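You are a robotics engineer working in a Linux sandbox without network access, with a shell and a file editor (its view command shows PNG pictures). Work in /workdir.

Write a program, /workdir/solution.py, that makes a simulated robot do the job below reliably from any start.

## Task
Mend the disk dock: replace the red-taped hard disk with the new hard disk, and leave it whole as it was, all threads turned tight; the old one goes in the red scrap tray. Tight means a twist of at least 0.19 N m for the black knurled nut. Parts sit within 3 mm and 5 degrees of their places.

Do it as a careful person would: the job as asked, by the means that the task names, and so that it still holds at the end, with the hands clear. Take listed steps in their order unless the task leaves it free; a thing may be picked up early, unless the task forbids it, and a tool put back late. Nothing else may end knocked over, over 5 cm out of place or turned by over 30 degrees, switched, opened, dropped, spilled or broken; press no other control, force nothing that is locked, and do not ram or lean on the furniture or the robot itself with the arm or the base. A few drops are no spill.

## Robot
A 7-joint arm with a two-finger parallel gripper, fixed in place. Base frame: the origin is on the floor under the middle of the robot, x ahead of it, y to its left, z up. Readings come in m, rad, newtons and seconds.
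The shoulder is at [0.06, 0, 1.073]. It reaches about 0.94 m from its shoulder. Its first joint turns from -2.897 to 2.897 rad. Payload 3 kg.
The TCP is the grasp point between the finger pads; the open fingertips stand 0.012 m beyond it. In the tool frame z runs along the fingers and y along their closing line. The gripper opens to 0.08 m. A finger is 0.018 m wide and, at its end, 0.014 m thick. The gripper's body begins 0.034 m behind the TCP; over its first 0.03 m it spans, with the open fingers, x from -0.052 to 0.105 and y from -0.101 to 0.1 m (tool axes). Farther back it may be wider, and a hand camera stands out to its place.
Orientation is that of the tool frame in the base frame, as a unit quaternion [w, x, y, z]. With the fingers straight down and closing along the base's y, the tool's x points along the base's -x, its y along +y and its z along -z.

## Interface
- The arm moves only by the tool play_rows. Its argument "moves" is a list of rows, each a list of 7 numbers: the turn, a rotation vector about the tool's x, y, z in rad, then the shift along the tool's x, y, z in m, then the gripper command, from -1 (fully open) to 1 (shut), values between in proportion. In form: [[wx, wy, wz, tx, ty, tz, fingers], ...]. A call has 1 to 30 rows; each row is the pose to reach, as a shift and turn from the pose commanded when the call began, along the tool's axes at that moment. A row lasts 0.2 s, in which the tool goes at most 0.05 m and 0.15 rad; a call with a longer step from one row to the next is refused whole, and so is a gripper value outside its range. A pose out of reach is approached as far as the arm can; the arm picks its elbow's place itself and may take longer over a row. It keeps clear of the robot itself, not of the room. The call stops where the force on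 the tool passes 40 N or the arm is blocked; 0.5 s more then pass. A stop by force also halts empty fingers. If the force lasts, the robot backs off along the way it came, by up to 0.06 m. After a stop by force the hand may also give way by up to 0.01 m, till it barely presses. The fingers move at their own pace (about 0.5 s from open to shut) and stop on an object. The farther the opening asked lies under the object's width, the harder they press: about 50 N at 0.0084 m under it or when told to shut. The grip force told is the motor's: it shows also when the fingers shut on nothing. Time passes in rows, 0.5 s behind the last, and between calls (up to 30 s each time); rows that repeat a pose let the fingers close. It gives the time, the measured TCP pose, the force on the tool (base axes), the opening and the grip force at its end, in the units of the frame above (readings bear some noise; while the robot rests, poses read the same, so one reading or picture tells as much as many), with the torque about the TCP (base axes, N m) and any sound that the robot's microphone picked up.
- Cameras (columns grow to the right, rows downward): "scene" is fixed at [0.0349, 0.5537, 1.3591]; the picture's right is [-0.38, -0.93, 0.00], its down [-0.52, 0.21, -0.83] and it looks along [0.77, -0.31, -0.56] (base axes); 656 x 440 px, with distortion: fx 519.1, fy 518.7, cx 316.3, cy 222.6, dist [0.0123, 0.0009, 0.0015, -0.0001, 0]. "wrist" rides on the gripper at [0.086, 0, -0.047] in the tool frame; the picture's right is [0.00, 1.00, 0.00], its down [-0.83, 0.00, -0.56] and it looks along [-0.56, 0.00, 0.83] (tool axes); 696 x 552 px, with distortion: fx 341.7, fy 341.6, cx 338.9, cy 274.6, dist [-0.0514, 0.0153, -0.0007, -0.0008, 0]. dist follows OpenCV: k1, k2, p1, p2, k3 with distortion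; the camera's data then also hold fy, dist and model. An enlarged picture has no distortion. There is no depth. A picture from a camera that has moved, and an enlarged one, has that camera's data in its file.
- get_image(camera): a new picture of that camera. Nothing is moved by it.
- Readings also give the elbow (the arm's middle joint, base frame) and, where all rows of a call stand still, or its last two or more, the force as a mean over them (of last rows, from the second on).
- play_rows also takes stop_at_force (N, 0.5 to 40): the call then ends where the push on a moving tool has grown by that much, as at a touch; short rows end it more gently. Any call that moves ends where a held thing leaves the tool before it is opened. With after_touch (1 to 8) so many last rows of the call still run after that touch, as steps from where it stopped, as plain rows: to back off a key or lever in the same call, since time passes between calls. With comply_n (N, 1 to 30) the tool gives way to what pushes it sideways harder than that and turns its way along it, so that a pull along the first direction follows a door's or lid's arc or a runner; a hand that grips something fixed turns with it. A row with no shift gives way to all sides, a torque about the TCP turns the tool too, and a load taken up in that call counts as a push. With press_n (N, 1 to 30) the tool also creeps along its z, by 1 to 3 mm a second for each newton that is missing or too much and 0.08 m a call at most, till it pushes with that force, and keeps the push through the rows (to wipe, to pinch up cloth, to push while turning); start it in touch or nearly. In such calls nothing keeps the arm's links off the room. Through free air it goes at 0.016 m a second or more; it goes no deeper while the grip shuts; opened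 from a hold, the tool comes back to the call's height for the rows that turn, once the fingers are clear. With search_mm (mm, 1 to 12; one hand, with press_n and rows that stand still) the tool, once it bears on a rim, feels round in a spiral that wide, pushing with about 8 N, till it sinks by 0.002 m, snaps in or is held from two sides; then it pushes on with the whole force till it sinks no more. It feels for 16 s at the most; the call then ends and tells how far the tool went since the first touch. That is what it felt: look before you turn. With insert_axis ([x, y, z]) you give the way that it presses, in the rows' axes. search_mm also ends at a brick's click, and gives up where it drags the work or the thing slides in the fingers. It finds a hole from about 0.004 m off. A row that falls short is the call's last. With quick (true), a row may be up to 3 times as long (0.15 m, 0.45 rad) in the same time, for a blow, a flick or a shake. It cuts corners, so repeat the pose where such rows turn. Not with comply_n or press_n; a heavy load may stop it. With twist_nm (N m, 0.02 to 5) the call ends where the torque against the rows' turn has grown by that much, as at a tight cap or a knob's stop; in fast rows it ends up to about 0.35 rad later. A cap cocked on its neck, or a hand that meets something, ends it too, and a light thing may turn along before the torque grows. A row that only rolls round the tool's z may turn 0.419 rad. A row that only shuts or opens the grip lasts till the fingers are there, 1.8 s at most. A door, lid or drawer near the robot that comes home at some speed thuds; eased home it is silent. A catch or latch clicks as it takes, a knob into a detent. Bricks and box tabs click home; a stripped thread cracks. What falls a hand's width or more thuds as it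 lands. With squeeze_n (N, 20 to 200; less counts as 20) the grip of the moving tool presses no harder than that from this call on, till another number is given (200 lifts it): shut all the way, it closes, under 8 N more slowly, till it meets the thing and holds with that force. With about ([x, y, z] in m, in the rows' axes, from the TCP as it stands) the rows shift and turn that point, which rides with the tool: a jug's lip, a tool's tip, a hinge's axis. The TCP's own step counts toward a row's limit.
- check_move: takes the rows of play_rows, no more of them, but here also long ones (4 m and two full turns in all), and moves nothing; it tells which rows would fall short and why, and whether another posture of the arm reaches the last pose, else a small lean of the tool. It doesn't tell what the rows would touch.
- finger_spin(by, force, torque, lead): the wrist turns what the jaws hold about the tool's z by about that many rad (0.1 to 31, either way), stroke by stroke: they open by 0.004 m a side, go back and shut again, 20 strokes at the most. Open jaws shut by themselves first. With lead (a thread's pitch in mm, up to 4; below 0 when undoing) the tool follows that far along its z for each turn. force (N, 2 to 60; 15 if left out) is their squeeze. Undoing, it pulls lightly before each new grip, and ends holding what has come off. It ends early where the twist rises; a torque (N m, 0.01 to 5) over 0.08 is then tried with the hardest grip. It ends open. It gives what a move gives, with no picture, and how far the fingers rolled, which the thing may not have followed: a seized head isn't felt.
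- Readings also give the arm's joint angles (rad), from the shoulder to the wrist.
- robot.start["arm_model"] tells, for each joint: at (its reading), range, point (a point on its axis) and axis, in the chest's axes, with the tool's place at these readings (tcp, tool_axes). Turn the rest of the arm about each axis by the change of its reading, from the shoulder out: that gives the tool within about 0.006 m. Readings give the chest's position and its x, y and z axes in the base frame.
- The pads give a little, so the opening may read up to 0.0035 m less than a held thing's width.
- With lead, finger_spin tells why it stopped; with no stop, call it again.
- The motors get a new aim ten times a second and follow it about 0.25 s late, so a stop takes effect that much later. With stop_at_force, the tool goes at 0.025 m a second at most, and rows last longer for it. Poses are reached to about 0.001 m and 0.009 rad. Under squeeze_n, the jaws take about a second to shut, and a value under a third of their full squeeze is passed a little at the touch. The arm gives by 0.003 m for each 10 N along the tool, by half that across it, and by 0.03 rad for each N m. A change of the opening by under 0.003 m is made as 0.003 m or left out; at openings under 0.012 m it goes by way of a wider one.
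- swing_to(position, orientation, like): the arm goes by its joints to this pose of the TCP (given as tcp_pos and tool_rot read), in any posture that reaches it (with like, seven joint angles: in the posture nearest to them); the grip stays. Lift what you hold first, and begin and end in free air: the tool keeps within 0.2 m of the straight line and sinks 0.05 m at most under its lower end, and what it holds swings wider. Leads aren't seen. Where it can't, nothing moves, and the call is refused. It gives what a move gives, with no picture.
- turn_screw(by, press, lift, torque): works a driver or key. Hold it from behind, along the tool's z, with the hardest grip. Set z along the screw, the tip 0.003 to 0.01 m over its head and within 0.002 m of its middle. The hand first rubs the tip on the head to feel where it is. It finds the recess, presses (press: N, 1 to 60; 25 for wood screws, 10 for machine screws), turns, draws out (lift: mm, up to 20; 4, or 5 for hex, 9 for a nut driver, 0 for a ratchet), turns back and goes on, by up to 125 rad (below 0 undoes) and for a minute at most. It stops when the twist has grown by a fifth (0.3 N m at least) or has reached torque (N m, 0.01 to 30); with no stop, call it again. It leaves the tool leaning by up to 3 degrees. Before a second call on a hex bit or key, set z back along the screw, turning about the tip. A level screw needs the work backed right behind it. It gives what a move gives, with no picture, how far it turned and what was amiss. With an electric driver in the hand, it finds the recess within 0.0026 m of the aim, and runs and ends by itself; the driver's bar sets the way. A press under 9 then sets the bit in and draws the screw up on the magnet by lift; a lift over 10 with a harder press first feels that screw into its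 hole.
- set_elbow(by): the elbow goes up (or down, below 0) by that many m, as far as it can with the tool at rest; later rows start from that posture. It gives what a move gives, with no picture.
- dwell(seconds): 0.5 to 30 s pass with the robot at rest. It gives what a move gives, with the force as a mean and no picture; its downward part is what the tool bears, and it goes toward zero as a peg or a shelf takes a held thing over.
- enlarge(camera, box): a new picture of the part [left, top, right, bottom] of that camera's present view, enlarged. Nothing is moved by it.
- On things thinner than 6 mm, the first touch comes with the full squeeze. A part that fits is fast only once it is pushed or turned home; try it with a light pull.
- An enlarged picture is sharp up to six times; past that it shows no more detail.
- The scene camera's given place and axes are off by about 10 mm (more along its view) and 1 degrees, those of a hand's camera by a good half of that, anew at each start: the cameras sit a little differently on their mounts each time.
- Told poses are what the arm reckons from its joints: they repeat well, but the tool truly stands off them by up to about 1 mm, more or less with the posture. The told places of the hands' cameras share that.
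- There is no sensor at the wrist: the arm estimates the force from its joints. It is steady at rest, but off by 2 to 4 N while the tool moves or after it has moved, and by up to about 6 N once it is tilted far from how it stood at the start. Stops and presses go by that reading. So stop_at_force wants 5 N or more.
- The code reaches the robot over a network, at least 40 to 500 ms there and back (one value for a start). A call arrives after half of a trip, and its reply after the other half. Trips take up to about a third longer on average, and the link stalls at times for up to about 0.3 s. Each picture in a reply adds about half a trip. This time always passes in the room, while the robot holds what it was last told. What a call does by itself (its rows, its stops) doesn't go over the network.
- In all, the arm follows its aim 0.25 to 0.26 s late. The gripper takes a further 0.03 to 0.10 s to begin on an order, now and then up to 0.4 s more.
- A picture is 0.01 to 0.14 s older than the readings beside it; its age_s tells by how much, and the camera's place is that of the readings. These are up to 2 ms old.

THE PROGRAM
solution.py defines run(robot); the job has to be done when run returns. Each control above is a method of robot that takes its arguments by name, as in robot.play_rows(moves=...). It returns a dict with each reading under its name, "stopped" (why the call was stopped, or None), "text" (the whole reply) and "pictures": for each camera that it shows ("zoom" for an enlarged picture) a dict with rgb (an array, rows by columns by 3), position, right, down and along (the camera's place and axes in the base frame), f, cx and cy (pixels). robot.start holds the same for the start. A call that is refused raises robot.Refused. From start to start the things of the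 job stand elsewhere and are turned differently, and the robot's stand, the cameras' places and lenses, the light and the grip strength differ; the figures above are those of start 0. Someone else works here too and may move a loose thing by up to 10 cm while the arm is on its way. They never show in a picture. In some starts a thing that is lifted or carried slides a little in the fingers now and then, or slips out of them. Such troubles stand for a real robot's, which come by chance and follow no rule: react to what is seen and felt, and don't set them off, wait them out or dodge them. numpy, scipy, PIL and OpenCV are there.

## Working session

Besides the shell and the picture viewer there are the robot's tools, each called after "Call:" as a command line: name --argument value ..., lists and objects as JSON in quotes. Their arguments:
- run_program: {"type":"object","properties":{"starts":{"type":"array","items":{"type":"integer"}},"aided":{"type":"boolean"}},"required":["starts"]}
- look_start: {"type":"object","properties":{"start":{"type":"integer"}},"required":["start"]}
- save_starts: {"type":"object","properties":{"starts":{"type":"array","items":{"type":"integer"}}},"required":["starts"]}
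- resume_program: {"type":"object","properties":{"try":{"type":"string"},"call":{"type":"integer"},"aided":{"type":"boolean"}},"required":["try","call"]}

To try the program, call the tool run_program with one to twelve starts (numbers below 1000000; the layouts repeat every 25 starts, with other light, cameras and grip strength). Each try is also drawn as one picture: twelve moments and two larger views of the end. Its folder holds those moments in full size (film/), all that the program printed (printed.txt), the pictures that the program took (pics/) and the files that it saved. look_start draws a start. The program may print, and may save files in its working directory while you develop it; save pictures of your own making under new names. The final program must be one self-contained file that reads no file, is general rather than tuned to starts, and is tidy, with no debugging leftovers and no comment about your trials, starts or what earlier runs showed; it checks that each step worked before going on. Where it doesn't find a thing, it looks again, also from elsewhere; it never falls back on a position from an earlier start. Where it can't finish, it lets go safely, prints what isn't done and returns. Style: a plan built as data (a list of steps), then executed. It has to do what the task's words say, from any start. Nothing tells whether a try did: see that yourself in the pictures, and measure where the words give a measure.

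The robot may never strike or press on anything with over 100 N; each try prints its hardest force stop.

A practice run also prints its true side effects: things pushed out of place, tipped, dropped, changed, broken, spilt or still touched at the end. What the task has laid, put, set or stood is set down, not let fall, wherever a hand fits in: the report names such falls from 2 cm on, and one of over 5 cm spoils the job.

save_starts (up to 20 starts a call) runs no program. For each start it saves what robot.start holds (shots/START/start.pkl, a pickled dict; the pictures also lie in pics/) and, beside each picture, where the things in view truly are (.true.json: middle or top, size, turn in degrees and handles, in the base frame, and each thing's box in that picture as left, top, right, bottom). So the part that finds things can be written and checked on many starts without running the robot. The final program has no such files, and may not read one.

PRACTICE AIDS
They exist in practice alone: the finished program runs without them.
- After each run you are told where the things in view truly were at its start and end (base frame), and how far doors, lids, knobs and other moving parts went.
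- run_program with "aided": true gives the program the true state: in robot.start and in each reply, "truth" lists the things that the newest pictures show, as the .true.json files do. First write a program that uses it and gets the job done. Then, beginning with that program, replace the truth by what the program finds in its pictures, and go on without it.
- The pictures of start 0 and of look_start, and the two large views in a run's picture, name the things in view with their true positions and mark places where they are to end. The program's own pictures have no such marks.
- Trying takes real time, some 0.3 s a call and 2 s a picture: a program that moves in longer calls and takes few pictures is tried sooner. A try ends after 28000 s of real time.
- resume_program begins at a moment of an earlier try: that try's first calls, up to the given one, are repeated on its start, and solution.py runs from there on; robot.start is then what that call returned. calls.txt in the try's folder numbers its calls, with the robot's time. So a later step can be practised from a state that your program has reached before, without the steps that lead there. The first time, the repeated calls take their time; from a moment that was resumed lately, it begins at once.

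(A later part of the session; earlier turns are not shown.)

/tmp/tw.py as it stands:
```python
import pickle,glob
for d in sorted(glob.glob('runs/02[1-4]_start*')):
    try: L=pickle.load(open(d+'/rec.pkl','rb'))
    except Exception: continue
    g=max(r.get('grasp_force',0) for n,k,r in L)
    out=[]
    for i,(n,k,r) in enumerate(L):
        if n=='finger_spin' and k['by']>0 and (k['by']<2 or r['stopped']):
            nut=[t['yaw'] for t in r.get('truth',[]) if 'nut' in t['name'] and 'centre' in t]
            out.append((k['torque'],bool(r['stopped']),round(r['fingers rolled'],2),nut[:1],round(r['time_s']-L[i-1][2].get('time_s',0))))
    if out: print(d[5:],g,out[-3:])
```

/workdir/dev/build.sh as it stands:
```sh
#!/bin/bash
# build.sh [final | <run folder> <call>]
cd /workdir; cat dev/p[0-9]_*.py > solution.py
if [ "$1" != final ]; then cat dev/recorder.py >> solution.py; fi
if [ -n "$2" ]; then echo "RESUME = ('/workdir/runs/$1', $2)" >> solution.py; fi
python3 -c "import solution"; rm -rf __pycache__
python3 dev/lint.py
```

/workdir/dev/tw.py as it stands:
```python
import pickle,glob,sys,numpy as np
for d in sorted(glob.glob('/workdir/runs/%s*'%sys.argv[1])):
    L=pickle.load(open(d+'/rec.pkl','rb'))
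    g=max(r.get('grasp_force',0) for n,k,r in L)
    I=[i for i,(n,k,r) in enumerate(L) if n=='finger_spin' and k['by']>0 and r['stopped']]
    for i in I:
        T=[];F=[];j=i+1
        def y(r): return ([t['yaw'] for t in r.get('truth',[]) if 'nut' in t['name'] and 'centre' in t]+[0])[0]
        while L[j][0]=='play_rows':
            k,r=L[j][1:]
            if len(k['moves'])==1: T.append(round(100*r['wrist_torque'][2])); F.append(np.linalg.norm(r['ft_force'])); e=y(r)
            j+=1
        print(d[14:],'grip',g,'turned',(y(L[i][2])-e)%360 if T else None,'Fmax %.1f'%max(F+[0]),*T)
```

Call:
run_program --starts '[126,127,131,133,136,138,139,143,144,145,146,147]' --aided true

```text
start 126: the program ran to its end; ended at 708 s after 242 calls; force stops 0; side effects: none; picture: runs/029_start126/film.png
truly, at the start (base frame, m): disk dock middle [0.238, 0.713, 0.807], turned 36.0 degrees; blue hold-down bar middle [0.238, 0.713, 0.861], turned 36.0 degrees; hard disk middle [0.184, 0.675, 0.804], turned 36.0 degrees; hard disk middle [0.429, 0.719, 0.796], turned 9.0 degrees; hard disk middle [0.26, 0.73, 0.804], turned 36.0 degrees; hard disk middle [0.291, 0.752, 0.804], turned 36.0 degrees; black knurled nut middle [0.238, 0.713, 0.876], turned 36.0 degrees; red-taped hard disk middle [0.215, 0.697, 0.804], turned 36.0 degrees
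truly, at the end (base frame, m): disk dock middle [0.238, 0.713, 0.807], turned 36.0 degrees; blue hold-down bar middle [0.237, 0.714, 0.861], turned 36.0 degrees; hard disk middle [0.184, 0.675, 0.804], turned 36.0 degrees; hard disk middle [0.215, 0.697, 0.804], turned 36.0 degrees; hard disk middle [0.26, 0.73, 0.804], turned 36.0 degrees; hard disk middle [0.291, 0.752, 0.804], turned 36.0 degrees; black knurled nut middle [0.238, 0.713, 0.876], turned -25.0 degrees; red-taped hard disk middle [-0.011, 0.63, 0.751], turned -111.0 degrees; red scrap tray top [-0.013, 0.626, 0.744], turned 0.0 degrees; red scrap tray middle [-0.013, 0.626, 0.755], turned 0.0 degrees; leaflet middle [0.126, 0.966, 0.873], turned 11.0 degrees
Done: the dock is mended and the old disk is in the scrap tray.

start 127: the program ran to its end; ended at 712 s after 254 calls; force stops 0; side effects: none; picture: runs/029_start127/film.png
truly, at the start (base frame, m): disk dock middle [0.277, 0.682, 0.807], turned 18.0 degrees; blue hold-down bar middle [0.277, 0.682, 0.861], turned 18.0 degrees; hard disk middle [0.214, 0.662, 0.804], turned 18.0 degrees; hard disk middle [0.488, 0.658, 0.796], turned 17.0 degrees; hard disk middle [0.304, 0.691, 0.804], turned 18.0 degrees; hard disk middle [0.34, 0.703, 0.804], turned 18.0 degrees; black knurled nut middle [0.277, 0.682, 0.876], turned 18.0 degrees; red-taped hard disk middle [0.25, 0.674, 0.804], turned 18.0 degrees; red scrap tray top [0.037, 0.676, 0.744], turned 0.0 degrees
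truly, at the end (base frame, m): disk dock middle [0.277, 0.682, 0.807], turned 18.0 degrees; blue hold-down bar middle [0.277, 0.682, 0.861], turned 18.0 degrees; hard disk middle [0.214, 0.662, 0.804], turned 18.0 degrees; hard disk middle [0.25, 0.673, 0.804], turned 18.0 degrees; hard disk middle [0.304, 0.691, 0.804], turned 18.0 degrees; hard disk middle [0.34, 0.702, 0.804], turned 18.0 degrees; black knurled nut middle [0.277, 0.682, 0.876], turned 0.0 degrees; red-taped hard disk middle [0.037, 0.679, 0.751], turned 96.0 degrees; red scrap tray top [0.037, 0.676, 0.744], turned 0.0 degrees; red scrap tray middle [0.037, 0.676, 0.755], turned 0.0 degrees; leaflet middle [0.201, 1.022, 0.873], turned -11.0 degrees; orange keycap middle [-0.18, 0.671, 0.746], turned 0.0 degrees; white keycap middle [-0.18, 0.616, 0.746], turned 0.0 degrees
Done: the dock is mended and the old disk is in the scrap tray.

start 131: the program ran to its end; ended at 768 s after 253 calls; force stops 0; side effects: none; picture: runs/029_start131/film.png
truly, at the start (base frame, m): disk dock middle [0.287, 0.665, 0.807], turned 45.0 degrees; blue hold-down bar middle [0.287, 0.665, 0.861], turned 45.0 degrees; hard disk middle [0.24, 0.618, 0.804], turned 45.0 degrees; hard disk middle [0.48, 0.746, 0.796], turned -6.0 degrees; hard disk middle [0.306, 0.685, 0.804], turned 45.0 degrees; hard disk middle [0.333, 0.712, 0.804], turned 45.0 degrees; black knurled nut middle [0.287, 0.665, 0.876], turned 45.0 degrees; red-taped hard disk middle [0.267, 0.645, 0.804], turned 45.0 degrees; red scrap tray top [0.037, 0.676, 0.744], turned 0.0 degrees
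truly, at the end (base frame, m): disk dock middle [0.287, 0.665, 0.807], turned 45.0 degrees; blue hold-down bar middle [0.286, 0.665, 0.861], turned 45.0 degrees; hard disk middle [0.24, 0.618, 0.804], turned 45.0 degrees; hard disk middle [0.267, 0.645, 0.804], turned 45.0 degrees; hard disk middle [0.306, 0.685, 0.804], turned 45.0 degrees; hard disk middle [0.333, 0.712, 0.804], turned 45.0 degrees; black knurled nut middle [0.287, 0.665, 0.876], turned 59.0 degrees; red-taped hard disk middle [0.037, 0.679, 0.751], turned -92.0 degrees; red scrap tray top [0.037, 0.676, 0.744], turned 0.0 degrees; red scrap tray middle [0.037, 0.676, 0.755], turned 0.0 degrees; leaflet middle [0.192, 0.993, 0.873], turned -8.0 degrees; orange keycap middle [-0.18, 0.671, 0.746], turned 0.0 degrees; white keycap middle [-0.18, 0.616, 0.746], turned 0.0 degrees
Done: the dock is mended and the old disk is in the scrap tray.

start 133: the program ran to its end; ended at 707 s after 277 calls; force stops 0; side effects: none; picture: runs/029_start133/film.png
truly, at the start (base frame, m): disk dock middle [0.209, 0.671, 0.807], turned 34.0 degrees; blue hold-down bar middle [0.209, 0.671, 0.861], turned 34.0 degrees; hard disk middle [0.154, 0.635, 0.804], turned 34.0 degrees; hard disk middle [0.439, 0.699, 0.796], turned -36.0 degrees; hard disk middle [0.232, 0.687, 0.804], turned 34.0 degrees; hard disk middle [0.263, 0.708, 0.804], turned 34.0 degrees; black knurled nut middle [0.209, 0.671, 0.876], turned 34.0 degrees; red-taped hard disk middle [0.185, 0.656, 0.804], turned 34.0 degrees; red scrap tray top [-0.013, 0.676, 0.744], turned 0.0 degrees; white keycap middle [-0.23, 0.616, 0.746], turned 0.0 degrees; red keycap middle [-0.28, 0.616, 0.746], turned 0.0 degrees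; orange keycap middle [-0.23, 0.671, 0.746], turned 0.0 degrees; red scrap tray middle [-0.013, 0.676, 0.755], turned 0.0 degrees; blue keycap middle [-0.33, 0.616, 0.746], turned 0.0 degrees; green keycap middle [-0.28, 0.671, 0.746], turned 0.0 degrees; yellow keycap middle [-0.33, 0.671, 0.746], turned 0.0 degrees
truly, at the end (base frame, m): disk dock middle [0.209, 0.671, 0.807], turned 34.0 degrees; blue hold-down bar middle [0.209, 0.672, 0.861], turned 34.0 degrees; hard disk middle [0.154, 0.635, 0.804], turned 34.0 degrees; hard disk middle [0.185, 0.656, 0.804], turned 34.0 degrees; hard disk middle [0.232, 0.687, 0.804], turned 34.0 degrees; hard disk middle [0.263, 0.708, 0.804], turned 34.0 degrees; black knurled nut middle [0.209, 0.671, 0.876], turned -45.0 degrees; red-taped hard disk middle [-0.014, 0.676, 0.751], turned -93.0 degrees; red scrap tray top [-0.013, 0.676, 0.744], turned 0.0 degrees; red scrap tray middle [-0.013, 0.676, 0.755], turned 0.0 degrees; orange keycap middle [-0.23, 0.671, 0.746], turned 0.0 degrees; white keycap middle [-0.23, 0.616, 0.746], turned 0.0 degrees; leaflet middle [0.169, 1.015, 0.873], turned -7.0 degrees
Done: the dock is mended and the old disk is in the scrap tray.

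start 136: the program ran to its end; ended at 711 s after 266 calls; force stops 0; side effects: none; picture: runs/029_start136/film.png
truly, at the start (base frame, m): disk dock middle [0.423, 0.637, 0.807], turned 78.0 degrees; blue hold-down bar middle [0.423, 0.637, 0.861], turned 78.0 degrees; hard disk middle [0.41, 0.573, 0.804], turned 78.0 degrees; hard disk middle [0.592, 0.599, 0.796], turned -10.0 degrees; hard disk middle [0.429, 0.665, 0.804], turned 78.0 degrees; hard disk middle [0.437, 0.702, 0.804], turned 78.0 degrees; black knurled nut middle [0.423, 0.637, 0.876], turned 78.0 degrees; red-taped hard disk middle [0.418, 0.61, 0.804], turned 78.0 degrees; red scrap tray top [0.187, 0.626, 0.744], turned 0.0 degrees; white keycap middle [-0.03, 0.566, 0.746], turned 0.0 degrees; orange keycap middle [-0.03, 0.621, 0.746], turned 0.0 degrees; red keycap middle [-0.08, 0.566, 0.746], turned 0.0 degrees; red scrap tray middle [0.187, 0.626, 0.755], turned 0.0 degrees; green keycap middle [-0.08, 0.621, 0.746], turned 0.0 degrees; blue keycap middle [-0.13, 0.566, 0.746], turned 0.0 degrees; black volume knob middle [-0.05, 0.716, 0.748], turned 0.0 degrees
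truly, at the end (base frame, m): disk dock middle [0.423, 0.637, 0.807], turned 78.0 degrees; blue hold-down bar middle [0.423, 0.637, 0.861], turned 79.0 degrees; hard disk middle [0.41, 0.572, 0.804], turned 78.0 degrees; hard disk middle [0.418, 0.61, 0.804], turned 78.0 degrees; hard disk middle [0.429, 0.665, 0.804], turned 78.0 degrees; hard disk middle [0.437, 0.702, 0.804], turned 78.0 degrees; black knurled nut middle [0.423, 0.637, 0.876], turned -148.0 degrees; red-taped hard disk middle [0.185, 0.626, 0.751], turned 44.0 degrees; red scrap tray top [0.187, 0.626, 0.744], turned 0.0 degrees; red scrap tray middle [0.187, 0.626, 0.755], turned 0.0 degrees; leaflet middle [0.5, 0.92, 0.873], turned 4.0 degrees; orange keycap middle [-0.03, 0.621, 0.746], turned 0.0 degrees; white keycap middle [-0.03, 0.566, 0.746], turned 0.0 degrees
Done: the dock is mended and the old disk is in the scrap tray.

start 138: the program ran to its end; ended at 771 s after 289 calls; force stops 0; side effects: none; picture: runs/029_start138/film.png
truly, at the start (base frame, m): disk dock middle [0.331, 0.674, 0.807], turned -26.0 degrees; blue hold-down bar middle [0.331, 0.674, 0.861], turned -26.0 degrees; hard disk middle [0.271, 0.703, 0.804], turned -26.0 degrees; hard disk middle [0.532, 0.576, 0.796], turned -1.0 degrees; hard disk middle [0.356, 0.662, 0.804], turned -26.0 degrees; hard disk middle [0.39, 0.646, 0.804], turned -26.0 degrees; black knurled nut middle [0.331, 0.674, 0.876], turned -26.0 degrees; red-taped hard disk middle [0.306, 0.687, 0.804], turned -26.0 degrees; red scrap tray top [0.087, 0.676, 0.744], turned 0.0 degrees; disk holder middle [0.532, 0.576, 0.756], turned -1.0 degrees
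truly, at the end (base frame, m): disk dock middle [0.331, 0.674, 0.807], turned -26.0 degrees; blue hold-down bar middle [0.331, 0.674, 0.861], turned -26.0 degrees; hard disk middle [0.271, 0.703, 0.804], turned -26.0 degrees; hard disk middle [0.306, 0.687, 0.804], turned -26.0 degrees; hard disk middle [0.356, 0.662, 0.804], turned -26.0 degrees; hard disk middle [0.39, 0.646, 0.804], turned -26.0 degrees; black knurled nut middle [0.331, 0.674, 0.876], turned -136.0 degrees; red-taped hard disk middle [0.086, 0.677, 0.751], turned 70.0 degrees; red scrap tray top [0.087, 0.676, 0.744], turned 0.0 degrees; red scrap tray middle [0.087, 0.676, 0.755], turned 0.0 degrees; leaflet middle [0.29, 0.997, 0.873], turned 2.0 degrees; orange keycap middle [-0.13, 0.671, 0.746], turned 0.0 degrees; white keycap middle [-0.13, 0.616, 0.746], turned 0.0 degrees
Done: the dock is mended and the old disk is in the scrap tray.

start 139: the program ran to its end; ended at 756 s after 286 calls; force stops 0; side effects: none; picture: runs/029_start139/film.png
truly, at the start (base frame, m): disk dock middle [0.216, 0.736, 0.807], turned -58.0 degrees; blue hold-down bar middle [0.216, 0.736, 0.861], turned -58.0 degrees; hard disk middle [0.18, 0.792, 0.804], turned -58.0 degrees; hard disk middle [0.374, 0.751, 0.796], turned 16.0 degrees; hard disk middle [0.231, 0.712, 0.804], turned -58.0 degrees; hard disk middle [0.251, 0.68, 0.804], turned -58.0 degrees; black knurled nut middle [0.216, 0.736, 0.876], turned -58.0 degrees; red-taped hard disk middle [0.201, 0.759, 0.804], turned -58.0 degrees; red scrap tray top [-0.013, 0.726, 0.744], turned 0.0 degrees
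truly, at the end (base frame, m): disk dock middle [0.216, 0.736, 0.807], turned -58.0 degrees; blue hold-down bar middle [0.215, 0.736, 0.861], turned -58.0 degrees; hard disk middle [0.18, 0.792, 0.804], turned -58.0 degrees; hard disk middle [0.201, 0.759, 0.804], turned -58.0 degrees; hard disk middle [0.231, 0.712, 0.804], turned -58.0 degrees; hard disk middle [0.251, 0.68, 0.804], turned -58.0 degrees; black knurled nut middle [0.216, 0.736, 0.876], turned 109.0 degrees; red-taped hard disk middle [-0.015, 0.725, 0.751], turned -136.0 degrees; red scrap tray top [-0.013, 0.726, 0.744], turned 0.0 degrees; red scrap tray middle [-0.013, 0.726, 0.755], turned 0.0 degrees; orange keycap middle [-0.23, 0.721, 0.746], turned 0.0 degrees; white keycap middle [-0.23, 0.666, 0.746], turned 0.0 degrees; disk holder middle [0.374, 0.751, 0.756], turned 16.0 degrees; leaflet middle [0.232, 1.048, 0.873], turned 16.0 degrees
Trying to lay the red-taped disk in the scrap tray: it slipped out of the fingers.
Done: the dock is mended and the old disk is in the scrap tray.

start 143: the program ran to its end; ended at 720 s after 283 calls; force stops 0; side effects: none; picture: runs/029_start143/film.png
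truly, at the start (base frame, m): disk dock middle [0.44, 0.605, 0.807], turned -16.0 degrees; blue hold-down bar middle [0.44, 0.605, 0.861], turned -16.0 degrees; hard disk middle [0.376, 0.622, 0.804], turned -16.0 degrees; hard disk middle [0.417, 0.393, 0.796], turned -37.0 degrees; hard disk middle [0.466, 0.597, 0.804], turned -16.0 degrees; hard disk middle [0.503, 0.587, 0.804], turned -16.0 degrees; black knurled nut middle [0.44, 0.605, 0.876], turned -16.0 degrees; red-taped hard disk middle [0.413, 0.612, 0.804], turned -16.0 degrees; red scrap tray top [0.221, 0.735, 0.744], turned -45.0 degrees; disk holder middle [0.417, 0.393, 0.756], turned -37.0 degrees; red scrap tray middle [0.221, 0.735, 0.755], turned -45.0 degrees
truly, at the end (base frame, m): disk dock middle [0.44, 0.605, 0.807], turned -16.0 degrees; blue hold-down bar middle [0.44, 0.605, 0.861], turned -15.0 degrees; hard disk middle [0.376, 0.622, 0.804], turned -16.0 degrees; hard disk middle [0.413, 0.612, 0.804], turned -16.0 degrees; hard disk middle [0.467, 0.597, 0.804], turned -16.0 degrees; hard disk middle [0.503, 0.587, 0.804], turned -16.0 degrees; black knurled nut middle [0.44, 0.605, 0.876], turned 113.0 degrees; red-taped hard disk middle [0.223, 0.737, 0.751], turned 48.0 degrees; red scrap tray top [0.221, 0.735, 0.744], turned -45.0 degrees; red scrap tray middle [0.221, 0.735, 0.755], turned -45.0 degrees; disk holder middle [0.417, 0.393, 0.756], turned -37.0 degrees; leaflet middle [0.597, 0.795, 0.873], turned -42.0 degrees
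Done: the dock is mended and the old disk is in the scrap tray.

start 144: the program ran to its end; ended at 744 s after 329 calls; force stops 0; side effects: none; picture: runs/029_start144/film.png
truly, at the start (base frame, m): disk dock middle [0.678, 0.089, 0.807], turned -72.0 degrees; blue hold-down bar middle [0.678, 0.089, 0.861], turned -72.0 degrees; hard disk middle [0.658, 0.152, 0.804], turned -72.0 degrees; hard disk middle [0.775, -0.1, 0.796], turned -86.0 degrees; hard disk middle [0.687, 0.062, 0.804], turned -72.0 degrees; hard disk middle [0.699, 0.026, 0.804], turned -72.0 degrees; black knurled nut middle [0.678, 0.089, 0.876], turned -72.0 degrees; red-taped hard disk middle [0.67, 0.116, 0.804], turned -72.0 degrees; red scrap tray top [0.726, 0.313, 0.744], turned -90.0 degrees
truly, at the end (base frame, m): disk dock middle [0.678, 0.089, 0.807], turned -72.0 degrees; blue hold-down bar middle [0.678, 0.089, 0.861], turned -72.0 degrees; hard disk middle [0.658, 0.152, 0.804], turned -72.0 degrees; hard disk middle [0.67, 0.116, 0.804], turned -72.0 degrees; hard disk middle [0.687, 0.062, 0.804], turned -72.0 degrees; hard disk middle [0.699, 0.026, 0.804], turned -72.0 degrees; black knurled nut middle [0.678, 0.089, 0.876], turned 89.0 degrees; red-taped hard disk middle [0.731, 0.311, 0.751], turned -53.0 degrees; red scrap tray top [0.726, 0.317, 0.744], turned -91.0 degrees; red scrap tray middle [0.726, 0.317, 0.755], turned -91.0 degrees
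Done: the dock is mended and the old disk is in the scrap tray.

start 145: the program ran to its end; ended at 745 s after 293 calls; force stops 0; side effects: none; picture: runs/029_start145/film.png
truly, at the start (base frame, m): disk dock middle [0.201, 0.676, 0.807], turned 15.0 degrees; blue hold-down bar middle [0.201, 0.676, 0.861], turned 15.0 degrees; hard disk middle [0.137, 0.659, 0.804], turned 15.0 degrees; hard disk middle [0.434, 0.715, 0.796], turned -14.0 degrees; hard disk middle [0.228, 0.683, 0.804], turned 15.0 degrees; hard disk middle [0.265, 0.693, 0.804], turned 15.0 degrees; black knurled nut middle [0.201, 0.676, 0.876], turned 15.0 degrees; red-taped hard disk middle [0.174, 0.669, 0.804], turned 15.0 degrees; red scrap tray top [-0.013, 0.726, 0.744], turned 0.0 degrees
truly, at the end (base frame, m): disk dock middle [0.201, 0.676, 0.807], turned 15.0 degrees; blue hold-down bar middle [0.201, 0.677, 0.861], turned 15.0 degrees; hard disk middle [0.137, 0.659, 0.804], turned 15.0 degrees; hard disk middle [0.174, 0.669, 0.804], turned 15.0 degrees; hard disk middle [0.228, 0.684, 0.804], turned 15.0 degrees; hard disk middle [0.265, 0.693, 0.804], turned 15.0 degrees; black knurled nut middle [0.201, 0.676, 0.876], turned 17.0 degrees; red-taped hard disk middle [-0.014, 0.725, 0.751], turned -97.0 degrees; red scrap tray top [-0.013, 0.726, 0.744], turned 0.0 degrees; red scrap tray middle [-0.013, 0.726, 0.755], turned 0.0 degrees; white keycap middle [-0.23, 0.666, 0.746], turned 0.0 degrees; orange keycap middle [-0.23, 0.721, 0.746], turned 0.0 degrees
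Trying to put the bar back on its pins: the bar is no longer where it was.
Trying to put the bar back on its pins: the bar is no longer where it was.
Done: the dock is mended and the old disk is in the scrap tray.

start 146: the program ran to its end; ended at 805 s after 308 calls; force stops 0; side effects: none; picture: runs/029_start146/film.png
truly, at the start (base frame, m): disk dock middle [0.257, 0.636, 0.807], turned 16.0 degrees; blue hold-down bar middle [0.257, 0.636, 0.861], turned 16.0 degrees; hard disk middle [0.193, 0.618, 0.804], turned 16.0 degrees; hard disk middle [0.474, 0.703, 0.796], turned 16.0 degrees; hard disk middle [0.283, 0.644, 0.804], turned 16.0 degrees; hard disk middle [0.32, 0.654, 0.804], turned 16.0 degrees; black knurled nut middle [0.257, 0.636, 0.876], turned 16.0 degrees; red-taped hard disk middle [0.23, 0.628, 0.804], turned 16.0 degrees; red scrap tray top [0.037, 0.626, 0.744], turned 0.0 degrees
truly, at the end (base frame, m): disk dock middle [0.257, 0.636, 0.807], turned 16.0 degrees; blue hold-down bar middle [0.256, 0.636, 0.861], turned 15.0 degrees; hard disk middle [0.193, 0.618, 0.804], turned 16.0 degrees; hard disk middle [0.23, 0.628, 0.804], turned 15.0 degrees; hard disk middle [0.284, 0.643, 0.804], turned 16.0 degrees; hard disk middle [0.32, 0.654, 0.804], turned 16.0 degrees; black knurled nut middle [0.257, 0.636, 0.876], turned 102.0 degrees; red-taped hard disk middle [0.037, 0.626, 0.751], turned -28.0 degrees; red scrap tray top [0.037, 0.626, 0.744], turned 0.0 degrees; red scrap tray middle [0.037, 0.626, 0.755], turned 0.0 degrees; leaflet middle [0.179, 0.911, 0.873], turned 12.0 degrees; orange keycap middle [-0.18, 0.621, 0.746], turned 0.0 degrees; white keycap middle [-0.18, 0.566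, 0.746], turned 0.0 degrees
Done: the dock is mended and the old disk is in the scrap tray.

start 147: the program ran to its end; ended at 823 s after 276 calls; force stops 0; side effects: none; picture: runs/029_start147/film.png
truly, at the start (base frame, m): disk dock middle [0.632, 0.398, 0.807], turned -4.0 degrees; blue hold-down bar middle [0.632, 0.398, 0.861], turned -4.0 degrees; hard disk middle [0.567, 0.403, 0.804], turned -4.0 degrees; hard disk middle [0.722, 0.181, 0.796], turned -67.0 degrees; hard disk middle [0.66, 0.396, 0.804], turned -4.0 degrees; hard disk middle [0.698, 0.393, 0.804], turned -4.0 degrees; black knurled nut middle [0.632, 0.398, 0.876], turned -4.0 degrees; red-taped hard disk middle [0.605, 0.4, 0.804], turned -4.0 degrees; red scrap tray top [0.433, 0.523, 0.744], turned -45.0 degrees
truly, at the end (base frame, m): disk dock middle [0.632, 0.398, 0.807], turned -4.0 degrees; blue hold-down bar middle [0.632, 0.398, 0.861], turned -5.0 degrees; hard disk middle [0.567, 0.403, 0.804], turned -4.0 degrees; hard disk middle [0.605, 0.4, 0.804], turned -5.0 degrees; hard disk middle [0.66, 0.396, 0.804], turned -4.0 degrees; hard disk middle [0.698, 0.393, 0.804], turned -4.0 degrees; black knurled nut middle [0.632, 0.398, 0.876], turned -82.0 degrees; red-taped hard disk middle [0.435, 0.524, 0.751], turned -127.0 degrees; red scrap tray top [0.433, 0.523, 0.744], turned -45.0 degrees; red scrap tray middle [0.433, 0.523, 0.755], turned -45.0 degrees; leaflet middle [0.84, 0.561, 0.873], turned -49.0 degrees; orange keycap middle [0.276, 0.672, 0.746], turned -45.0 degrees; white keycap middle [0.238, 0.634, 0.746], turned -45.0 degrees; black volume knob middle [0.33, 0.754, 0.748], turned -45.0 degrees
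Done: the dock is mended and the old disk is in the scrap tray.
```

```bash
cd /workdir && python3 dev/tw.py 029; mkdir -p dev/bak3 && cp dev/p[0-9]_*.py dev/bak3/
```

```text
029_start126 grip 49.6 turned 15.0 Fmax 1.8 24 40 54 32 46
029_start127 grip 41.8 turned 13.0 Fmax 1.8 45 38 54 44
029_start131 grip 39.8 turned 14.0 Fmax 4.7 6 14 5 9 20 12 28 19 20 22 21 30 20 34 48 47
029_start133 grip 36.8 turned 26.0 Fmax 4.1 -6 -14 1 -8 8 9 1 -5 0 10 16 10 28 14 30 31 23 30 27 40 33 36 42
029_start136 grip 36.7 turned 22.0 Fmax 3.0 21 24 32 27 23 32 27 15 31 46 48 41
029_start138 grip 39.7 turned 24.0 Fmax 5.2 4 22 21 20 20 21 18 26 19 5 30 8 13 11 31 34 39 24 39 21 27 16 32 3 -5 -6 4 13 14 29 20 16 18 29 29 27 24 32 28 20 17 1 15 30 25 13 6 24
029_start139 grip 38.7 turned 20.0 Fmax 3.0 24 9 30 27 46 23 35 51
029_start143 grip 44.1 turned 17.0 Fmax 3.8 21 15 27 27 36 34 34 33 30 21 25 18 24 34 26 25 31 20 15 14 19 47 47 44 46
029_start144 grip 39.7 turned 32.0 Fmax 3.6 9 1 13 13 29 15 14 19 20 28 23 21 25 29 28 27 49 45 21 20 -3 26 12 -3 19 29 54 52 4 15 21 27 23 36 41 25 19 31 24 1 33 10 31 14 7 24 56 61
029_start145 grip 41.9 turned 13.0 Fmax 5.6 4 9 13 11 -14 4 13 14 23 27 40 38 50
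029_start146 grip 38.9 turned 24.0 Fmax 4.4 -31 -12 -17 16 17 27 42 48 24 29 -6 25 18 16 10 4 16 9 -2 -9 -4 -5 -17 23 33 42 27 39 25 18 18 0 16 7 17 38 42 34 20 15 0 6 -9 -13 11 25 29 22
029_start147 grip 38.7 turned 26.0 Fmax 5.7 -15 -1 -7 -1 -16 -12 -7 -8 8 11 20 22 25 11 20 13 39 28 50 51 27
```

View /workdir/runs/029_start139/film.png

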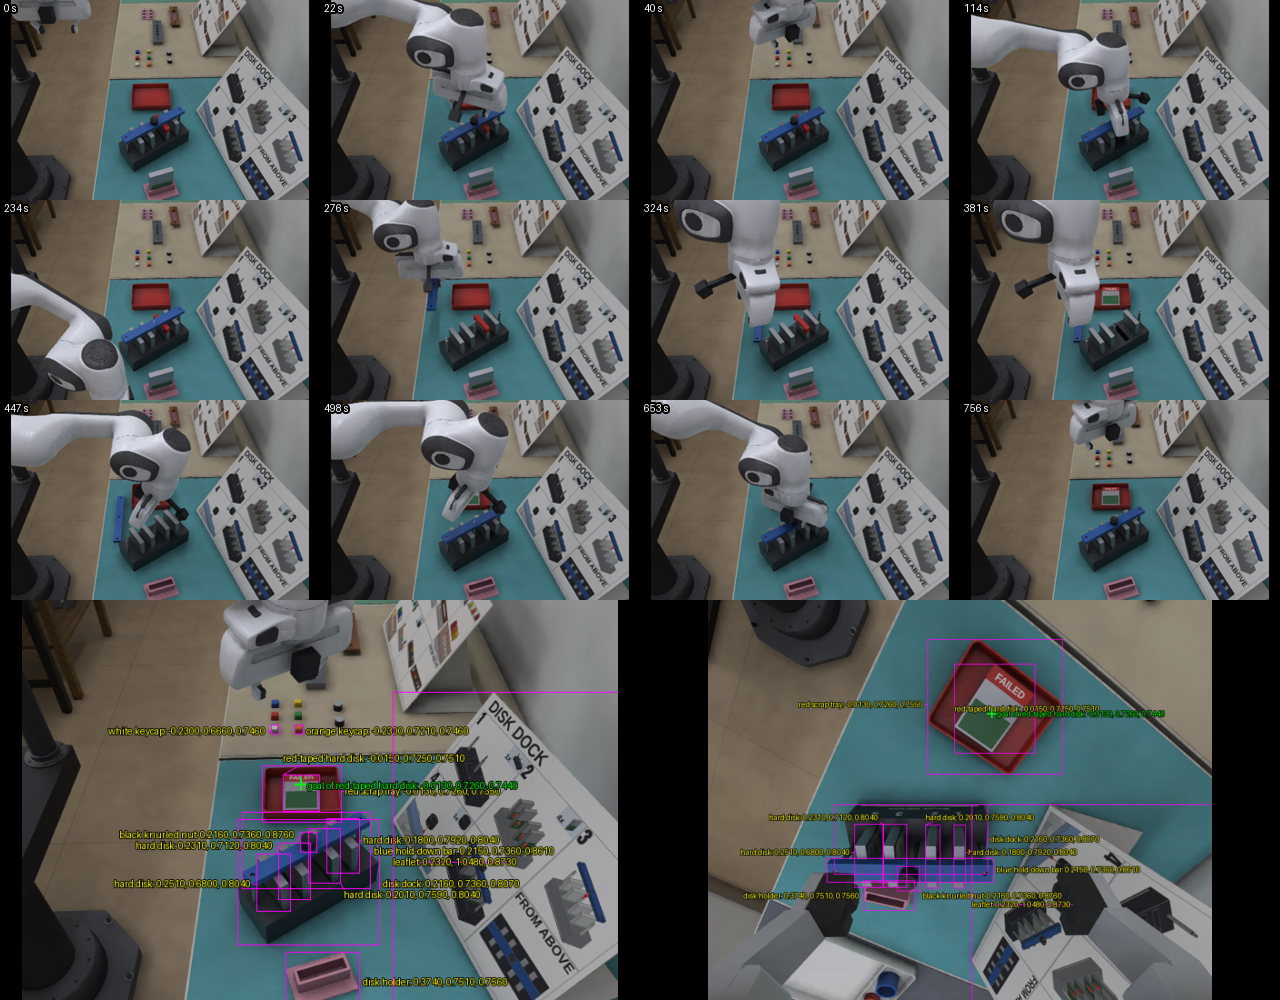

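```bash
cd /workdir && dev/build.sh final && wc -l solution.py && cat dev/p1_geometry.py dev/p2_vision.py
```

```text
1792 solution.py
"""Mend the disk dock: swap the red-taped hard disk for the new one and close the dock again.

Things are found by their colour and then measured by fitting the edges of their known shapes to
pictures of the hand camera, whose mount is calibrated on the dock first. The job itself is the
list PLAN at the end of this file.
"""
import contextlib
import functools
from collections import namedtuple

import cv2
import numpy as np
from scipy import linalg, ndimage
from scipy.spatial.transform import Rotation

# ---------------------------------------------------------------------------------------------
# Poses (4 x 4 matrices)
# ---------------------------------------------------------------------------------------------

UP = np.array([0.0, 0.0, 1.0])


def shift(x=0.0, y=0.0, z=0.0):
    pose = np.eye(4)
    pose[:3, 3] = x, y, z
    return pose


def turn(x=0.0, y=0.0, z=0.0):
    pose = np.eye(4)
    pose[:3, :3] = cv2.Rodrigues(np.array([x, y, z], float))[0]
    return pose


def nudge(six):
    """The pose of a shift (first three numbers) and a rotation vector (last three)."""
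    return shift(*six[:3]) @ turn(*six[3:])


def upright(x, y, z, yaw):
    return shift(x, y, z) @ turn(z=yaw)


def inverse(pose):
    back = np.eye(4)
    back[:3, :3] = pose[:3, :3].T
    back[:3, 3] = -pose[:3, :3].T @ pose[:3, 3]
    return back


def apply(pose, points):
    return np.asarray(points, float) @ pose[:3, :3].T + pose[:3, 3]


def rotvec(pose):
    return Rotation.from_matrix(pose[:3, :3]).as_rotvec()


def yaw_of(pose):
    return np.arctan2(pose[1, 0], pose[0, 0])


def wrap(angle):
    return (angle + np.pi) % (2 * np.pi) - np.pi


def apart(a, b):
    """Distance and angle between two poses."""
    return np.linalg.norm(a[:3, 3] - b[:3, 3]), np.linalg.norm(rotvec(inverse(a) @ b))


def unit(vectors):
    return vectors / np.maximum(np.linalg.norm(vectors, axis=-1, keepdims=True), 1e-12)


def aligning(one, other):
    """The least turn that brings one unit vector onto another."""
    axis = np.cross(one, other)
    angle = np.arctan2(np.linalg.norm(axis), np.dot(one, other))
    return turn(*angle * unit(axis if angle < 3.14 else linalg.null_space([one])[:, 0]))


def grid(xs, ys, zs):
    return np.stack(np.meshgrid(xs, ys, zs, indexing="ij"), -1).reshape(-1, 3)


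# ---------------------------------------------------------------------------------------------
# Shapes: lists of solids that tell their visible edges, what they hide and how far away they are
# ---------------------------------------------------------------------------------------------


class Box:
    def __init__(self, low, high, fillet=0.0):
        low, high = np.array(low, float), np.array(high, float)
        self.middle, self.half = (low + high) / 2, np.abs(high - low) / 2
        self.fillet = fillet
        self.corners = self.skin(0.06)

    def edges(self, eye, spacing):
        """Yields the points along each edge that faces the eye, and the edge's direction."""
        core, axes, seen_from = self.half - self.fillet, np.eye(3), eye - self.middle
        for along, a, b in ((0, 1, 2), (1, 2, 0), (2, 0, 1)):
            count = int(np.clip(2 * core[along] / spacing, 3, 40))
            run = np.outer((np.arange(count) + 1) / (count + 1) * 2 - 1, axes[along] * core[along])
            for side_a, side_b in ((1, 1), (1, -1), (-1, 1), (-1, -1)):
                faces = int(side_a * seen_from[a] > self.half[a]) + int(side_b * seen_from[b] > self.half[b])
                if faces == 0:
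                    continue
                corner = side_a * core[a] * axes[a] + side_b * core[b] * axes[b]
                out = unit(side_a * axes[a] + side_b * axes[b])
                if faces == 1:
                    grazing = unit(np.cross(axes[along], corner - seen_from))
                    out = grazing * np.sign(grazing @ out)
                yield self.middle + corner + self.fillet * out + run, np.tile(axes[along], (count, 1))

    def hides(self, eye, points, grow):
        rays = points - eye
        rays = np.where(np.abs(rays) < 1e-9, 1e-9, rays)
        half = self.half + grow - 0.3 * self.fillet
        one, two = (self.middle - half - eye) / rays, (self.middle + half - eye) / rays
        enter, leave = np.minimum(one, two).max(1), np.maximum(one, two).min(1)
        return (enter < leave) & (enter < 1) & (leave > 0)

    def distance(self, points):
        over = np.abs(points - self.middle) - self.half
        return np.linalg.norm(np.maximum(over, 0), axis=1) + np.minimum(over.max(1), 0)

    def skin(self, spacing):
        """Points all over the surface."""
        points = grid(*(np.linspace(-h, h, int(np.ceil(2 * h / spacing)) + 1) for h in self.half))
        return self.middle + points[(np.abs(points) > self.half - 1e-9).any(1)]


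def ring(x, y, z, radius, spacing):
    """Points on a level circle, with their outward and their tangent directions."""
    angles = np.linspace(0, 2 * np.pi, int(np.clip(2 * np.pi * radius / spacing, 16, 48)), endpoint=False)
    out = np.column_stack([np.cos(angles), np.sin(angles), np.zeros_like(angles)])
    return np.array([x, y, z]) + radius * out, out, np.cross([0, 0, 1], out)


class Rod(Box):
    """An upright cylinder."""

    def __init__(self, x, radius, foot, top):
        super().__init__((x - radius, -radius, foot), (x + radius, radius, top))
        self.corners = np.vstack([ring(x, 0, z, radius, 1)[0] for z in (foot, top)])

    def edges(self, eye, spacing):
        radius, seen_from = self.half[0], eye - self.middle
        for end in (-1, 1):
            points, out, along = ring(*self.middle[:2], self.middle[2] + end * self.half[2], radius, spacing)
            seen = (out @ seen_from > radius) | (end * seen_from[2] > self.half[2])
            yield points[seen], along[seen]
        away = np.hypot(*seen_from[:2])
        if away > 1.2 * radius:
            count = int(np.clip(2 * self.half[2] / spacing, 3, 20))
            run = np.outer((np.arange(count) + 1) / (count + 1) * 2 - 1, [0, 0, self.half[2]])
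            for side in (-1, 1):
                angle = np.arctan2(seen_from[1], seen_from[0]) + side * np.arccos(radius / away)
                flank = self.middle + radius * np.array([np.cos(angle), np.sin(angle), 0])
                yield flank + run, np.tile([0.0, 0.0, 1.0], (count, 1))

    def hides(self, eye, points, grow):
        start, rays = eye - self.middle, points - eye
        rise = np.where(np.abs(rays[:, 2]) < 1e-9, 1e-9, rays[:, 2])
        one, two = (-self.half[2] - grow - start[2]) / rise, (self.half[2] + grow - start[2]) / rise
        enter, leave = np.maximum(np.minimum(one, two), 0), np.minimum(np.maximum(one, two), 1)
        nearest = np.clip(-(rays[:, :2] @ start[:2]) / ((rays[:, :2] ** 2).sum(1) + 1e-12), enter, leave)
        miss = np.linalg.norm(start[:2] + nearest[:, None] * rays[:, :2], axis=1)
        return (enter < leave) & (miss < self.half[0] + grow)

    def distance(self, points):
        x, y, z = (points - self.middle).T
        return super().distance(self.middle + np.column_stack([np.hypot(x, y), 0 * y, z]))


class Hole(Box):
    """An upright round hole: only its two rims count."""

    def __init__(self, x, radius, foot, top):
        super().__init__((x - radius, -radius, foot), (x + radius, radius, top))

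    def edges(self, eye, spacing):
        end = np.sign(eye[2] - self.middle[2])
        points, _, along = ring(*self.middle[:2], self.middle[2] + end * self.half[2], self.half[0], spacing)
        yield points, along

    def hides(self, eye, points, grow):
        return np.zeros(len(points), bool)


Thing = namedtuple("Thing", "shape pose")

# The nut, the bar and a disk have their origin in their middle; a disk's green board faces its +x.
# The dock, the holder and the tray have theirs on the bench; the dock's x runs along the bar.
NUT_HALF = np.array([0.0122, 0.0122, 0.009])
BAR_HALF = np.array([0.11, 0.014, 0.006])
DISK_HALF = np.array([0.0075, 0.035, 0.05])
SLOTS = (-0.066, -0.028, 0.028, 0.066)
PINS = (-0.1, 0.1)
SLOT_MOUTH, POST_TOP, PIN_TOP, STUD_TOP = 0.0545, 0.1146, 0.123, 0.1346
DISK_SEAT, BAR_SEAT, NUT_SEAT = 0.0642, 0.1206, 0.1356
HOLDER_SEAT, TRAY_FLOOR = 0.0562, 0.004


def disk_at(x, z):
    return Box((x, 0, z) - DISK_HALF, (x, 0, z) + DISK_HALF, fillet=0.001)


def bar_at(z):
    holes = [Hole(x, 0.0036, z - BAR_HALF[2], z + BAR_HALF[2]) for x in (0.0, *PINS)]
    return [Box((0, 0, z) - BAR_HALF, (0, 0, z) + BAR_HALF, fillet=0.0005)] + holes


def nut_at(z):
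    return Rod(0, NUT_HALF[0], z - NUT_HALF[2], z + NUT_HALF[2])


NUT, BAR, DISK = [nut_at(0)], bar_at(0), [disk_at(0, 0)]
DOCK = ([Box((-0.11, -0.046, 0), (0.11, 0.046, SLOT_MOUTH)), Rod(0, 0.003, POST_TOP, STUD_TOP - 0.001)]
        + [Rod(x, 0.0046, SLOT_MOUTH, POST_TOP) for x in (0.0, *PINS)]
        + [Rod(x, 0.003, POST_TOP, PIN_TOP) for x in PINS])
WHOLE_DOCK = DOCK + [disk_at(x, DISK_SEAT) for x in SLOTS] + bar_at(BAR_SEAT) + [nut_at(NUT_SEAT)]
HOLDER = [Box((-0.0317, -0.0478, 0), (0.0317, 0.0478, 0.0035)),
          Box((-0.0127, -0.0402, 0.0035), (0.0127, 0.0402, 0.0333))]
FULL_HOLDER = HOLDER + [disk_at(0, HOLDER_SEAT)]
TRAY = [Box((-0.0625, -0.075, 0), (0.0625, 0.075, 0.03))]
TRAY_WALLS = ([Box((-0.0625, -0.075, 0), (0.0625, 0.075, TRAY_FLOOR))]
              + [Box((side * 0.058, -0.075, 0), (side * 0.0625, 0.075, 0.03)) for side in (-1, 1)]
              + [Box((-0.0625, side * 0.07, 0), (0.0625, side * 0.075, 0.03)) for side in (-1, 1)])
HAND = [Box((-0.022, -0.103, -0.05), (0.022, 0.103, -0.034)), Box((-0.033, -0.103, -0.13), (0.033, 0.103, -0.05)),
        Box((0.06, -0.022, -0.085), (0.11, 0.022, -0.034)), Box((-0.055, -0.035, -0.1), (-0.03, 0.035, -0.048)),
        Box((-0.07, -0.07, -0.26), (0.07, 0.07, -0.105))]


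def fingers(gap):
    """Both fingers in the tool's frame: the tips, and in steps their flaring roots."""
    steps = ((0.009, 0.0, 0.014, -0.007, 0.012), (0.0095, 0.007, 0.018, -0.013, -0.007),
             (0.010, 0.009, 0.024, -0.022, -0.013), (0.011, 0.012, 0.030, -0.04, -0.022))
    return [Box((-x, side * (gap / 2 + inner), back), (x, side * (gap / 2 + outer), front))
            for side in (-1, 1) for x, inner, outer, back, front in steps]


def top_face(shape, up):
    """The outward direction of the face that ends on top when a part is let go with this direction up."""
    axis = np.argmax(np.abs(up) / shape[0].half)
    return np.sign(up[axis]) * np.eye(3)[axis]


def settled(shape, pose, level):
    """The pose in which a part comes to rest when it is let go just over this level."""
    top = top_face(shape, pose[2, :3])
    rest = aligning(pose[:3, :3] @ top, UP) @ pose
    rest[:3, 3] = *pose[:2, 3], level + np.abs(top) @ shape[0].half
    return rest


def skin(shape, spacing=0.01):
    return np.vstack([solid.skin(spacing) for solid in shape])


@functools.lru_cache(maxsize=64)
def hand_skin(gap, spacing=0.01):
    return skin(HAND + fingers(gap), spacing)


def clearance(points, things):
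    """The least distance from these points to these things."""
    return min((solid.distance(apply(inverse(pose), points)).min() for shape, pose in things for solid in shape),
               default=1.0)


# ---------------------------------------------------------------------------------------------
# Pictures, and fitting shapes to them
# ---------------------------------------------------------------------------------------------

# hue, its tolerance (degrees), least and most saturation
COLOURS = {"blue": (219, 14, 0.33, 1.0), "mat": (180, 22, 0.2, 1.0), "red": (2, 12, 0.55, 1.0),
           "pink": (341, 22, 0.16, 0.53)}


class View:
    """One picture, with the camera's told pose and the correction of its mount."""

    def __init__(self, picture, mount=np.eye(4), in_front=()):
        self.rgb = np.ascontiguousarray(picture["rgb"], dtype=np.uint8)
        self.smooth = cv2.GaussianBlur(self.rgb.astype(np.float32), (0, 0), 0.7)
        self.told = shift(*picture["position"])
        axes = np.column_stack([picture["right"], picture["down"], picture["along"]])
        self.told[:3, :3] = Rotation.from_matrix(axes).as_matrix()
        self.focal = np.array([picture["f"], picture.get("fy", picture["f"])])
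        self.centre = np.array([picture["cx"], picture["cy"]])
        self.dist = np.array(picture.get("dist", np.zeros(5)), float)
        self.mount, self.in_front = mount, list(in_front)

    @property
    def camera(self):
        return self.told @ self.mount

    def lens(self, points):
        """Pixels of points that are given in the camera's frame."""
        k1, k2, p1, p2, k3 = self.dist
        x, y = np.clip(points[:, :2] / np.maximum(points[:, 2:], 1e-4), -3, 3).T
        r2 = x * x + y * y
        gain = 1 + r2 * (k1 + r2 * (k2 + r2 * k3))
        bent = np.column_stack([x * gain + 2 * p1 * x * y + p2 * (r2 + 2 * x * x),
                                y * gain + 2 * p2 * x * y + p1 * (r2 + 2 * y * y)])
        return bent * self.focal + self.centre

    def project(self, points):
        return self.lens(apply(inverse(self.camera), points))

    def on_level(self, pixels, z):
        """Where the rays of these pixels meet the height z."""
        matrix = np.array([[self.focal[0], 0, self.centre[0]], [0, self.focal[1], self.centre[1]], [0, 0, 1]])
        flat = cv2.undistortPoints(np.asarray(pixels, float).reshape(-1, 1, 2), matrix, self.dist)[:, 0]
        rays = np.column_stack([flat, np.ones(len(flat))]) @ self.camera[:3, :3].T
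        eye = self.camera[:3, 3]
        return eye + rays * ((z - eye[2]) / np.minimum(rays[:, 2], -1e-3))[:, None]

    def framed(self, pixels, margin=3):
        return ((pixels > margin) & (pixels < np.array(self.rgb.shape[1::-1]) - 1 - margin)).all(1)

    def sees(self, points, things=(), grow=0.001):
        """Which points lie in the picture, hidden neither by the hand nor by these things."""
        seen = self.framed(self.project(points))
        for shape, pose in self.in_front + list(things):
            back = inverse(pose)
            eye, local = apply(back, self.camera[:3, 3]), apply(back, points)
            for solid in shape:
                seen &= ~solid.hides(eye, local, grow)
        return seen

    def coloured(self, name):
        """The mask of the pixels that have this colour."""
        hue, tolerance, least, most = COLOURS[name]
        h, s, v = cv2.split(cv2.cvtColor(self.smooth / 255, cv2.COLOR_RGB2HSV))
        return (np.abs((h - hue + 180) % 360 - 180) < tolerance) & (s > least) & (s <= most) & (v > 0.12)

    def floor(self, z):
        """For each pixel, where its ray meets the height z."""
        return self.on_level(np.argwhere(np.ones(self.rgb.shape[:2]))[:, ::-1], z)

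    def changed(self, earlier, z):
        """The mask of the pixels that differ from an earlier view from the same place, over a top at height z."""
        source = earlier.project(self.floor(z)).reshape(*self.rgb.shape[:2], 2).astype(np.float32)
        before = cv2.remap(earlier.smooth, source, None, cv2.INTER_LINEAR, borderMode=cv2.BORDER_REPLICATE)
        before *= np.median((self.smooth + 1) / (before + 1), axis=(0, 1))
        near = np.ones((3, 3))
        excess = np.maximum(self.smooth - cv2.dilate(before, near), cv2.erode(before, near) - self.smooth)
        return (excess > 3 + 0.05 * (before + self.smooth)).any(2)

    def read(self, image, points):
        """The values of an image of this view's size at these points."""
        pixels = np.clip(np.rint(self.project(points)), 0, np.array(image.shape[1::-1]) - 1).astype(int)
        return image[pixels[:, 1], pixels[:, 0]]

    def silhouette(self, shape, pose):
        """One polygon for each solid of the shape."""
        local = [apply(inverse(self.camera) @ pose, solid.corners) for solid in shape]
        ahead = [points[points[:, 2] > 0.01] for points in local]
        return [cv2.convexHull(self.lens(points).astype(np.float32))[:, 0] for points in ahead if len(points) > 2]

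    def covered(self, things):
        """The mask of the pixels that the hand or these things cover."""
        mask = np.zeros(self.rgb.shape[:2], np.uint8)
        for thing in self.in_front + list(things):
            for polygon in self.silhouette(*thing):
                cv2.fillConvexPoly(mask, np.rint(polygon).astype(np.int32), 1)
        return cv2.dilate(mask, np.ones((7, 7))) > 0

    def outline(self, shape, pose, others=()):
        """Visible edge points of a shape (in its own frame), their pixels and normals in the picture."""
        eye = apply(inverse(pose), self.camera[:3, 3])
        spacing = 7 * np.linalg.norm(eye - shape[0].middle) / self.focal[0]
        points, along = (np.vstack(part) for part in
                         zip(*(edge for solid in shape for edge in solid.edges(eye, spacing))))
        seen = self.sees(apply(pose, points), others)
        for solid in shape:
            seen &= ~solid.hides(eye, points, -0.0002)
        points, along = points[seen], along[seen]
        pixels = self.project(apply(pose, points))
        tangent = unit(self.project(apply(pose, points + 1e-4 * along)) - pixels)
        return points, pixels, tangent[:, ::-1] * (1, -1)

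    def edge_offsets(self, pixels, normals, reach):
        """How far along each normal the likeliest edge lies, and how distinct it is (0 to 1)."""
        steps = np.arange(-np.ceil(reach) - 1, np.ceil(reach) + 1.1, 0.5)
        profile = 0
        for aside in (-1.5, 0, 1.5):
            at = (pixels + aside * normals[:, ::-1] * (1, -1))[:, None] + steps[:, None] * normals[:, None]
            profile = profile + cv2.remap(self.smooth, at.astype(np.float32), None, cv2.INTER_CUBIC,
                                          borderMode=cv2.BORDER_REPLICATE) / 3
        slope, steps = np.linalg.norm(profile[:, 2:] - profile[:, :-2], axis=2), steps[2:-2]
        before, here, after = slope[:, :-2], slope[:, 1:-1], slope[:, 2:]
        merit = np.sqrt(here) * ((here >= before) & (here > after)) * np.exp(-(steps / reach) ** 2)
        best = np.arange(len(pixels)), merit.argmax(1)
        bend = np.minimum(before[best] - 2 * here[best] + after[best], -1e-6)
        offsets = steps[best[1]] + 0.25 * np.clip((before[best] - after[best]) / bend, -1, 1)
        return offsets, np.clip((here[best] - 2.5) / 8, 0, 1) * (merit[best] > 0)

    def match(self, shape, pose, reach, others=()):
        """Pairs the edge points of a shape with edges in the picture."""
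        points, pixels, normals = self.outline(shape, pose, others)
        if len(points) == 0:
            return Match(self, points, normals, *np.zeros((3, 0)))
        offsets, weights = self.edge_offsets(pixels, normals, reach)
        tolerances = 1 + 0.0004 * self.focal[0] / apply(inverse(self.camera) @ pose, points)[:, 2]
        return Match(self, points, normals, (pixels * normals).sum(1) + offsets, weights, tolerances)


class Match(namedtuple("Match", "view points normals targets weights tolerances")):
    def misses(self, camera, pose):
        pixels = self.view.lens(apply(inverse(camera) @ pose, self.points))
        return (pixels * self.normals).sum(1) - self.targets


def robust_steps(misses, matches, values, spread, scale):
    """Gauss-Newton steps that discount outliers; spread is how far each value may stray from zero.

    Also gives the share of the edges that agree with the result, in the direction where it is least.
    """
    prior = np.diag(spread ** -2.0)
    weights = np.concatenate([match.weights for match in matches])
    tolerances = np.concatenate([match.tolerances for match in matches])
    for _ in range(4):
        now = misses(values)
        slopes = np.column_stack([(misses(values + 1e-6 * step) - now) / 1e-6 for step in np.eye(len(values))])
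        trusted = slopes.T * (weights / (1 + (now / scale) ** 2) ** 2)
        values = values - np.linalg.solve(trusted @ slopes + prior, trusted @ now + prior @ values)
    agreeing = (np.abs(misses(values)) < tolerances) & (weights > 0.05)
    shares = linalg.eigvalsh((slopes.T * agreeing) @ slopes + prior, slopes.T @ slopes + prior)
    return values, min(shares[0], agreeing.sum() / max(len(agreeing), 30))


def resting(pose):
    """The spread for a thing that can only slide and turn on a level top."""
    vertical = np.arange(3) == np.abs(pose[2, :3]).argmax()
    return np.concatenate([np.where(vertical, 1e-6, 0.02), np.where(vertical, 0.3, 1e-6)])


NEARLY_LEVEL = np.array([0.02, 0.02, 0.01, 0.02, 0.02, 0.1])
ANYHOW = np.array([0.02, 0.02, 0.02, 0.3, 0.3, 0.3])
ROUND = np.array([0.02, 0.02, 0.02, 0.3, 0.3, 1e-6])
WIDE, NARROW = (16, 12, 8, 5, 3, 2, 2), (6, 4, 3, 2, 2)      # how far edges are sought, in pixels
GOOD_FIT, SURE_FIT = 0.5, 0.75


def fit(views, shape, guess, spread, reaches=WIDE, others=()):
    """The pose near the guess at which the shape's edges fit the pictures, and how well they do."""
    values, quality = np.zeros(6), 0.0
    for reach in reaches:
        matches = [view.match(shape, guess @ nudge(values), reach, others) for view in views]

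        def misses(trial):
            return np.concatenate([match.misses(match.view.camera, guess @ nudge(trial)) for match in matches])

        values, quality = robust_steps(misses, matches, values, spread, reach / 2)
    return guess @ nudge(values), quality


def best_fit(views, shape, guesses, spread, others=()):
    """The best fit from any of the guesses; a middling one is shaken, in case it has caught the wrong edges."""
    best, best_quality = None, 0.0
    for guess in guesses:
        pose, quality = fit(views, shape, guess, spread, WIDE, others)
        if best is None or quality > best_quality + 0.1:
            best, best_quality, start = pose, quality, guess
    for shake in [way * 0.007 * axis for axis in np.eye(3)[spread[:3] > 0.001][::-1] for way in (1, -1)]:
        if best is not None and best_quality < SURE_FIT:
            pose, quality = fit(views, shape, start @ shift(*shake), spread, WIDE, others)
            if quality > best_quality:
                best, best_quality = pose, quality
    return best, best_quality


def fit_mount(views, shape, poses):
    """The correction of the camera's mount, and the true pose of a thing that each view has at its own."""
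    spread = np.array([0.006, 0.006, 0.01, 0.012, 0.012, 0.012, 0.05, 0.05, 0.02, 1e-6, 1e-6, 0.3])
    values, quality = np.zeros(12), 0.0
    start = upright(*poses[0][:3, 3], yaw_of(poses[0]))
    for reach, scale in ((2, 30), (5, 3), (3, 1.5), (2, 1), (2, 1)):
        matches = [view.match(shape, pose, reach) for view, pose in zip(views, poses)]

        def misses(trial):
            mount, pose = nudge(trial[:6]), start @ nudge(trial[6:])
            return np.concatenate([match.misses(match.view.told @ mount, pose) for match in matches])

        values, quality = robust_steps(misses, matches, values, spread, scale)
        poses = [start @ nudge(values[6:])] * len(views)
        for view in views:
            view.mount = nudge(values[:6])
    return nudge(values[:6]), poses[0], quality
```

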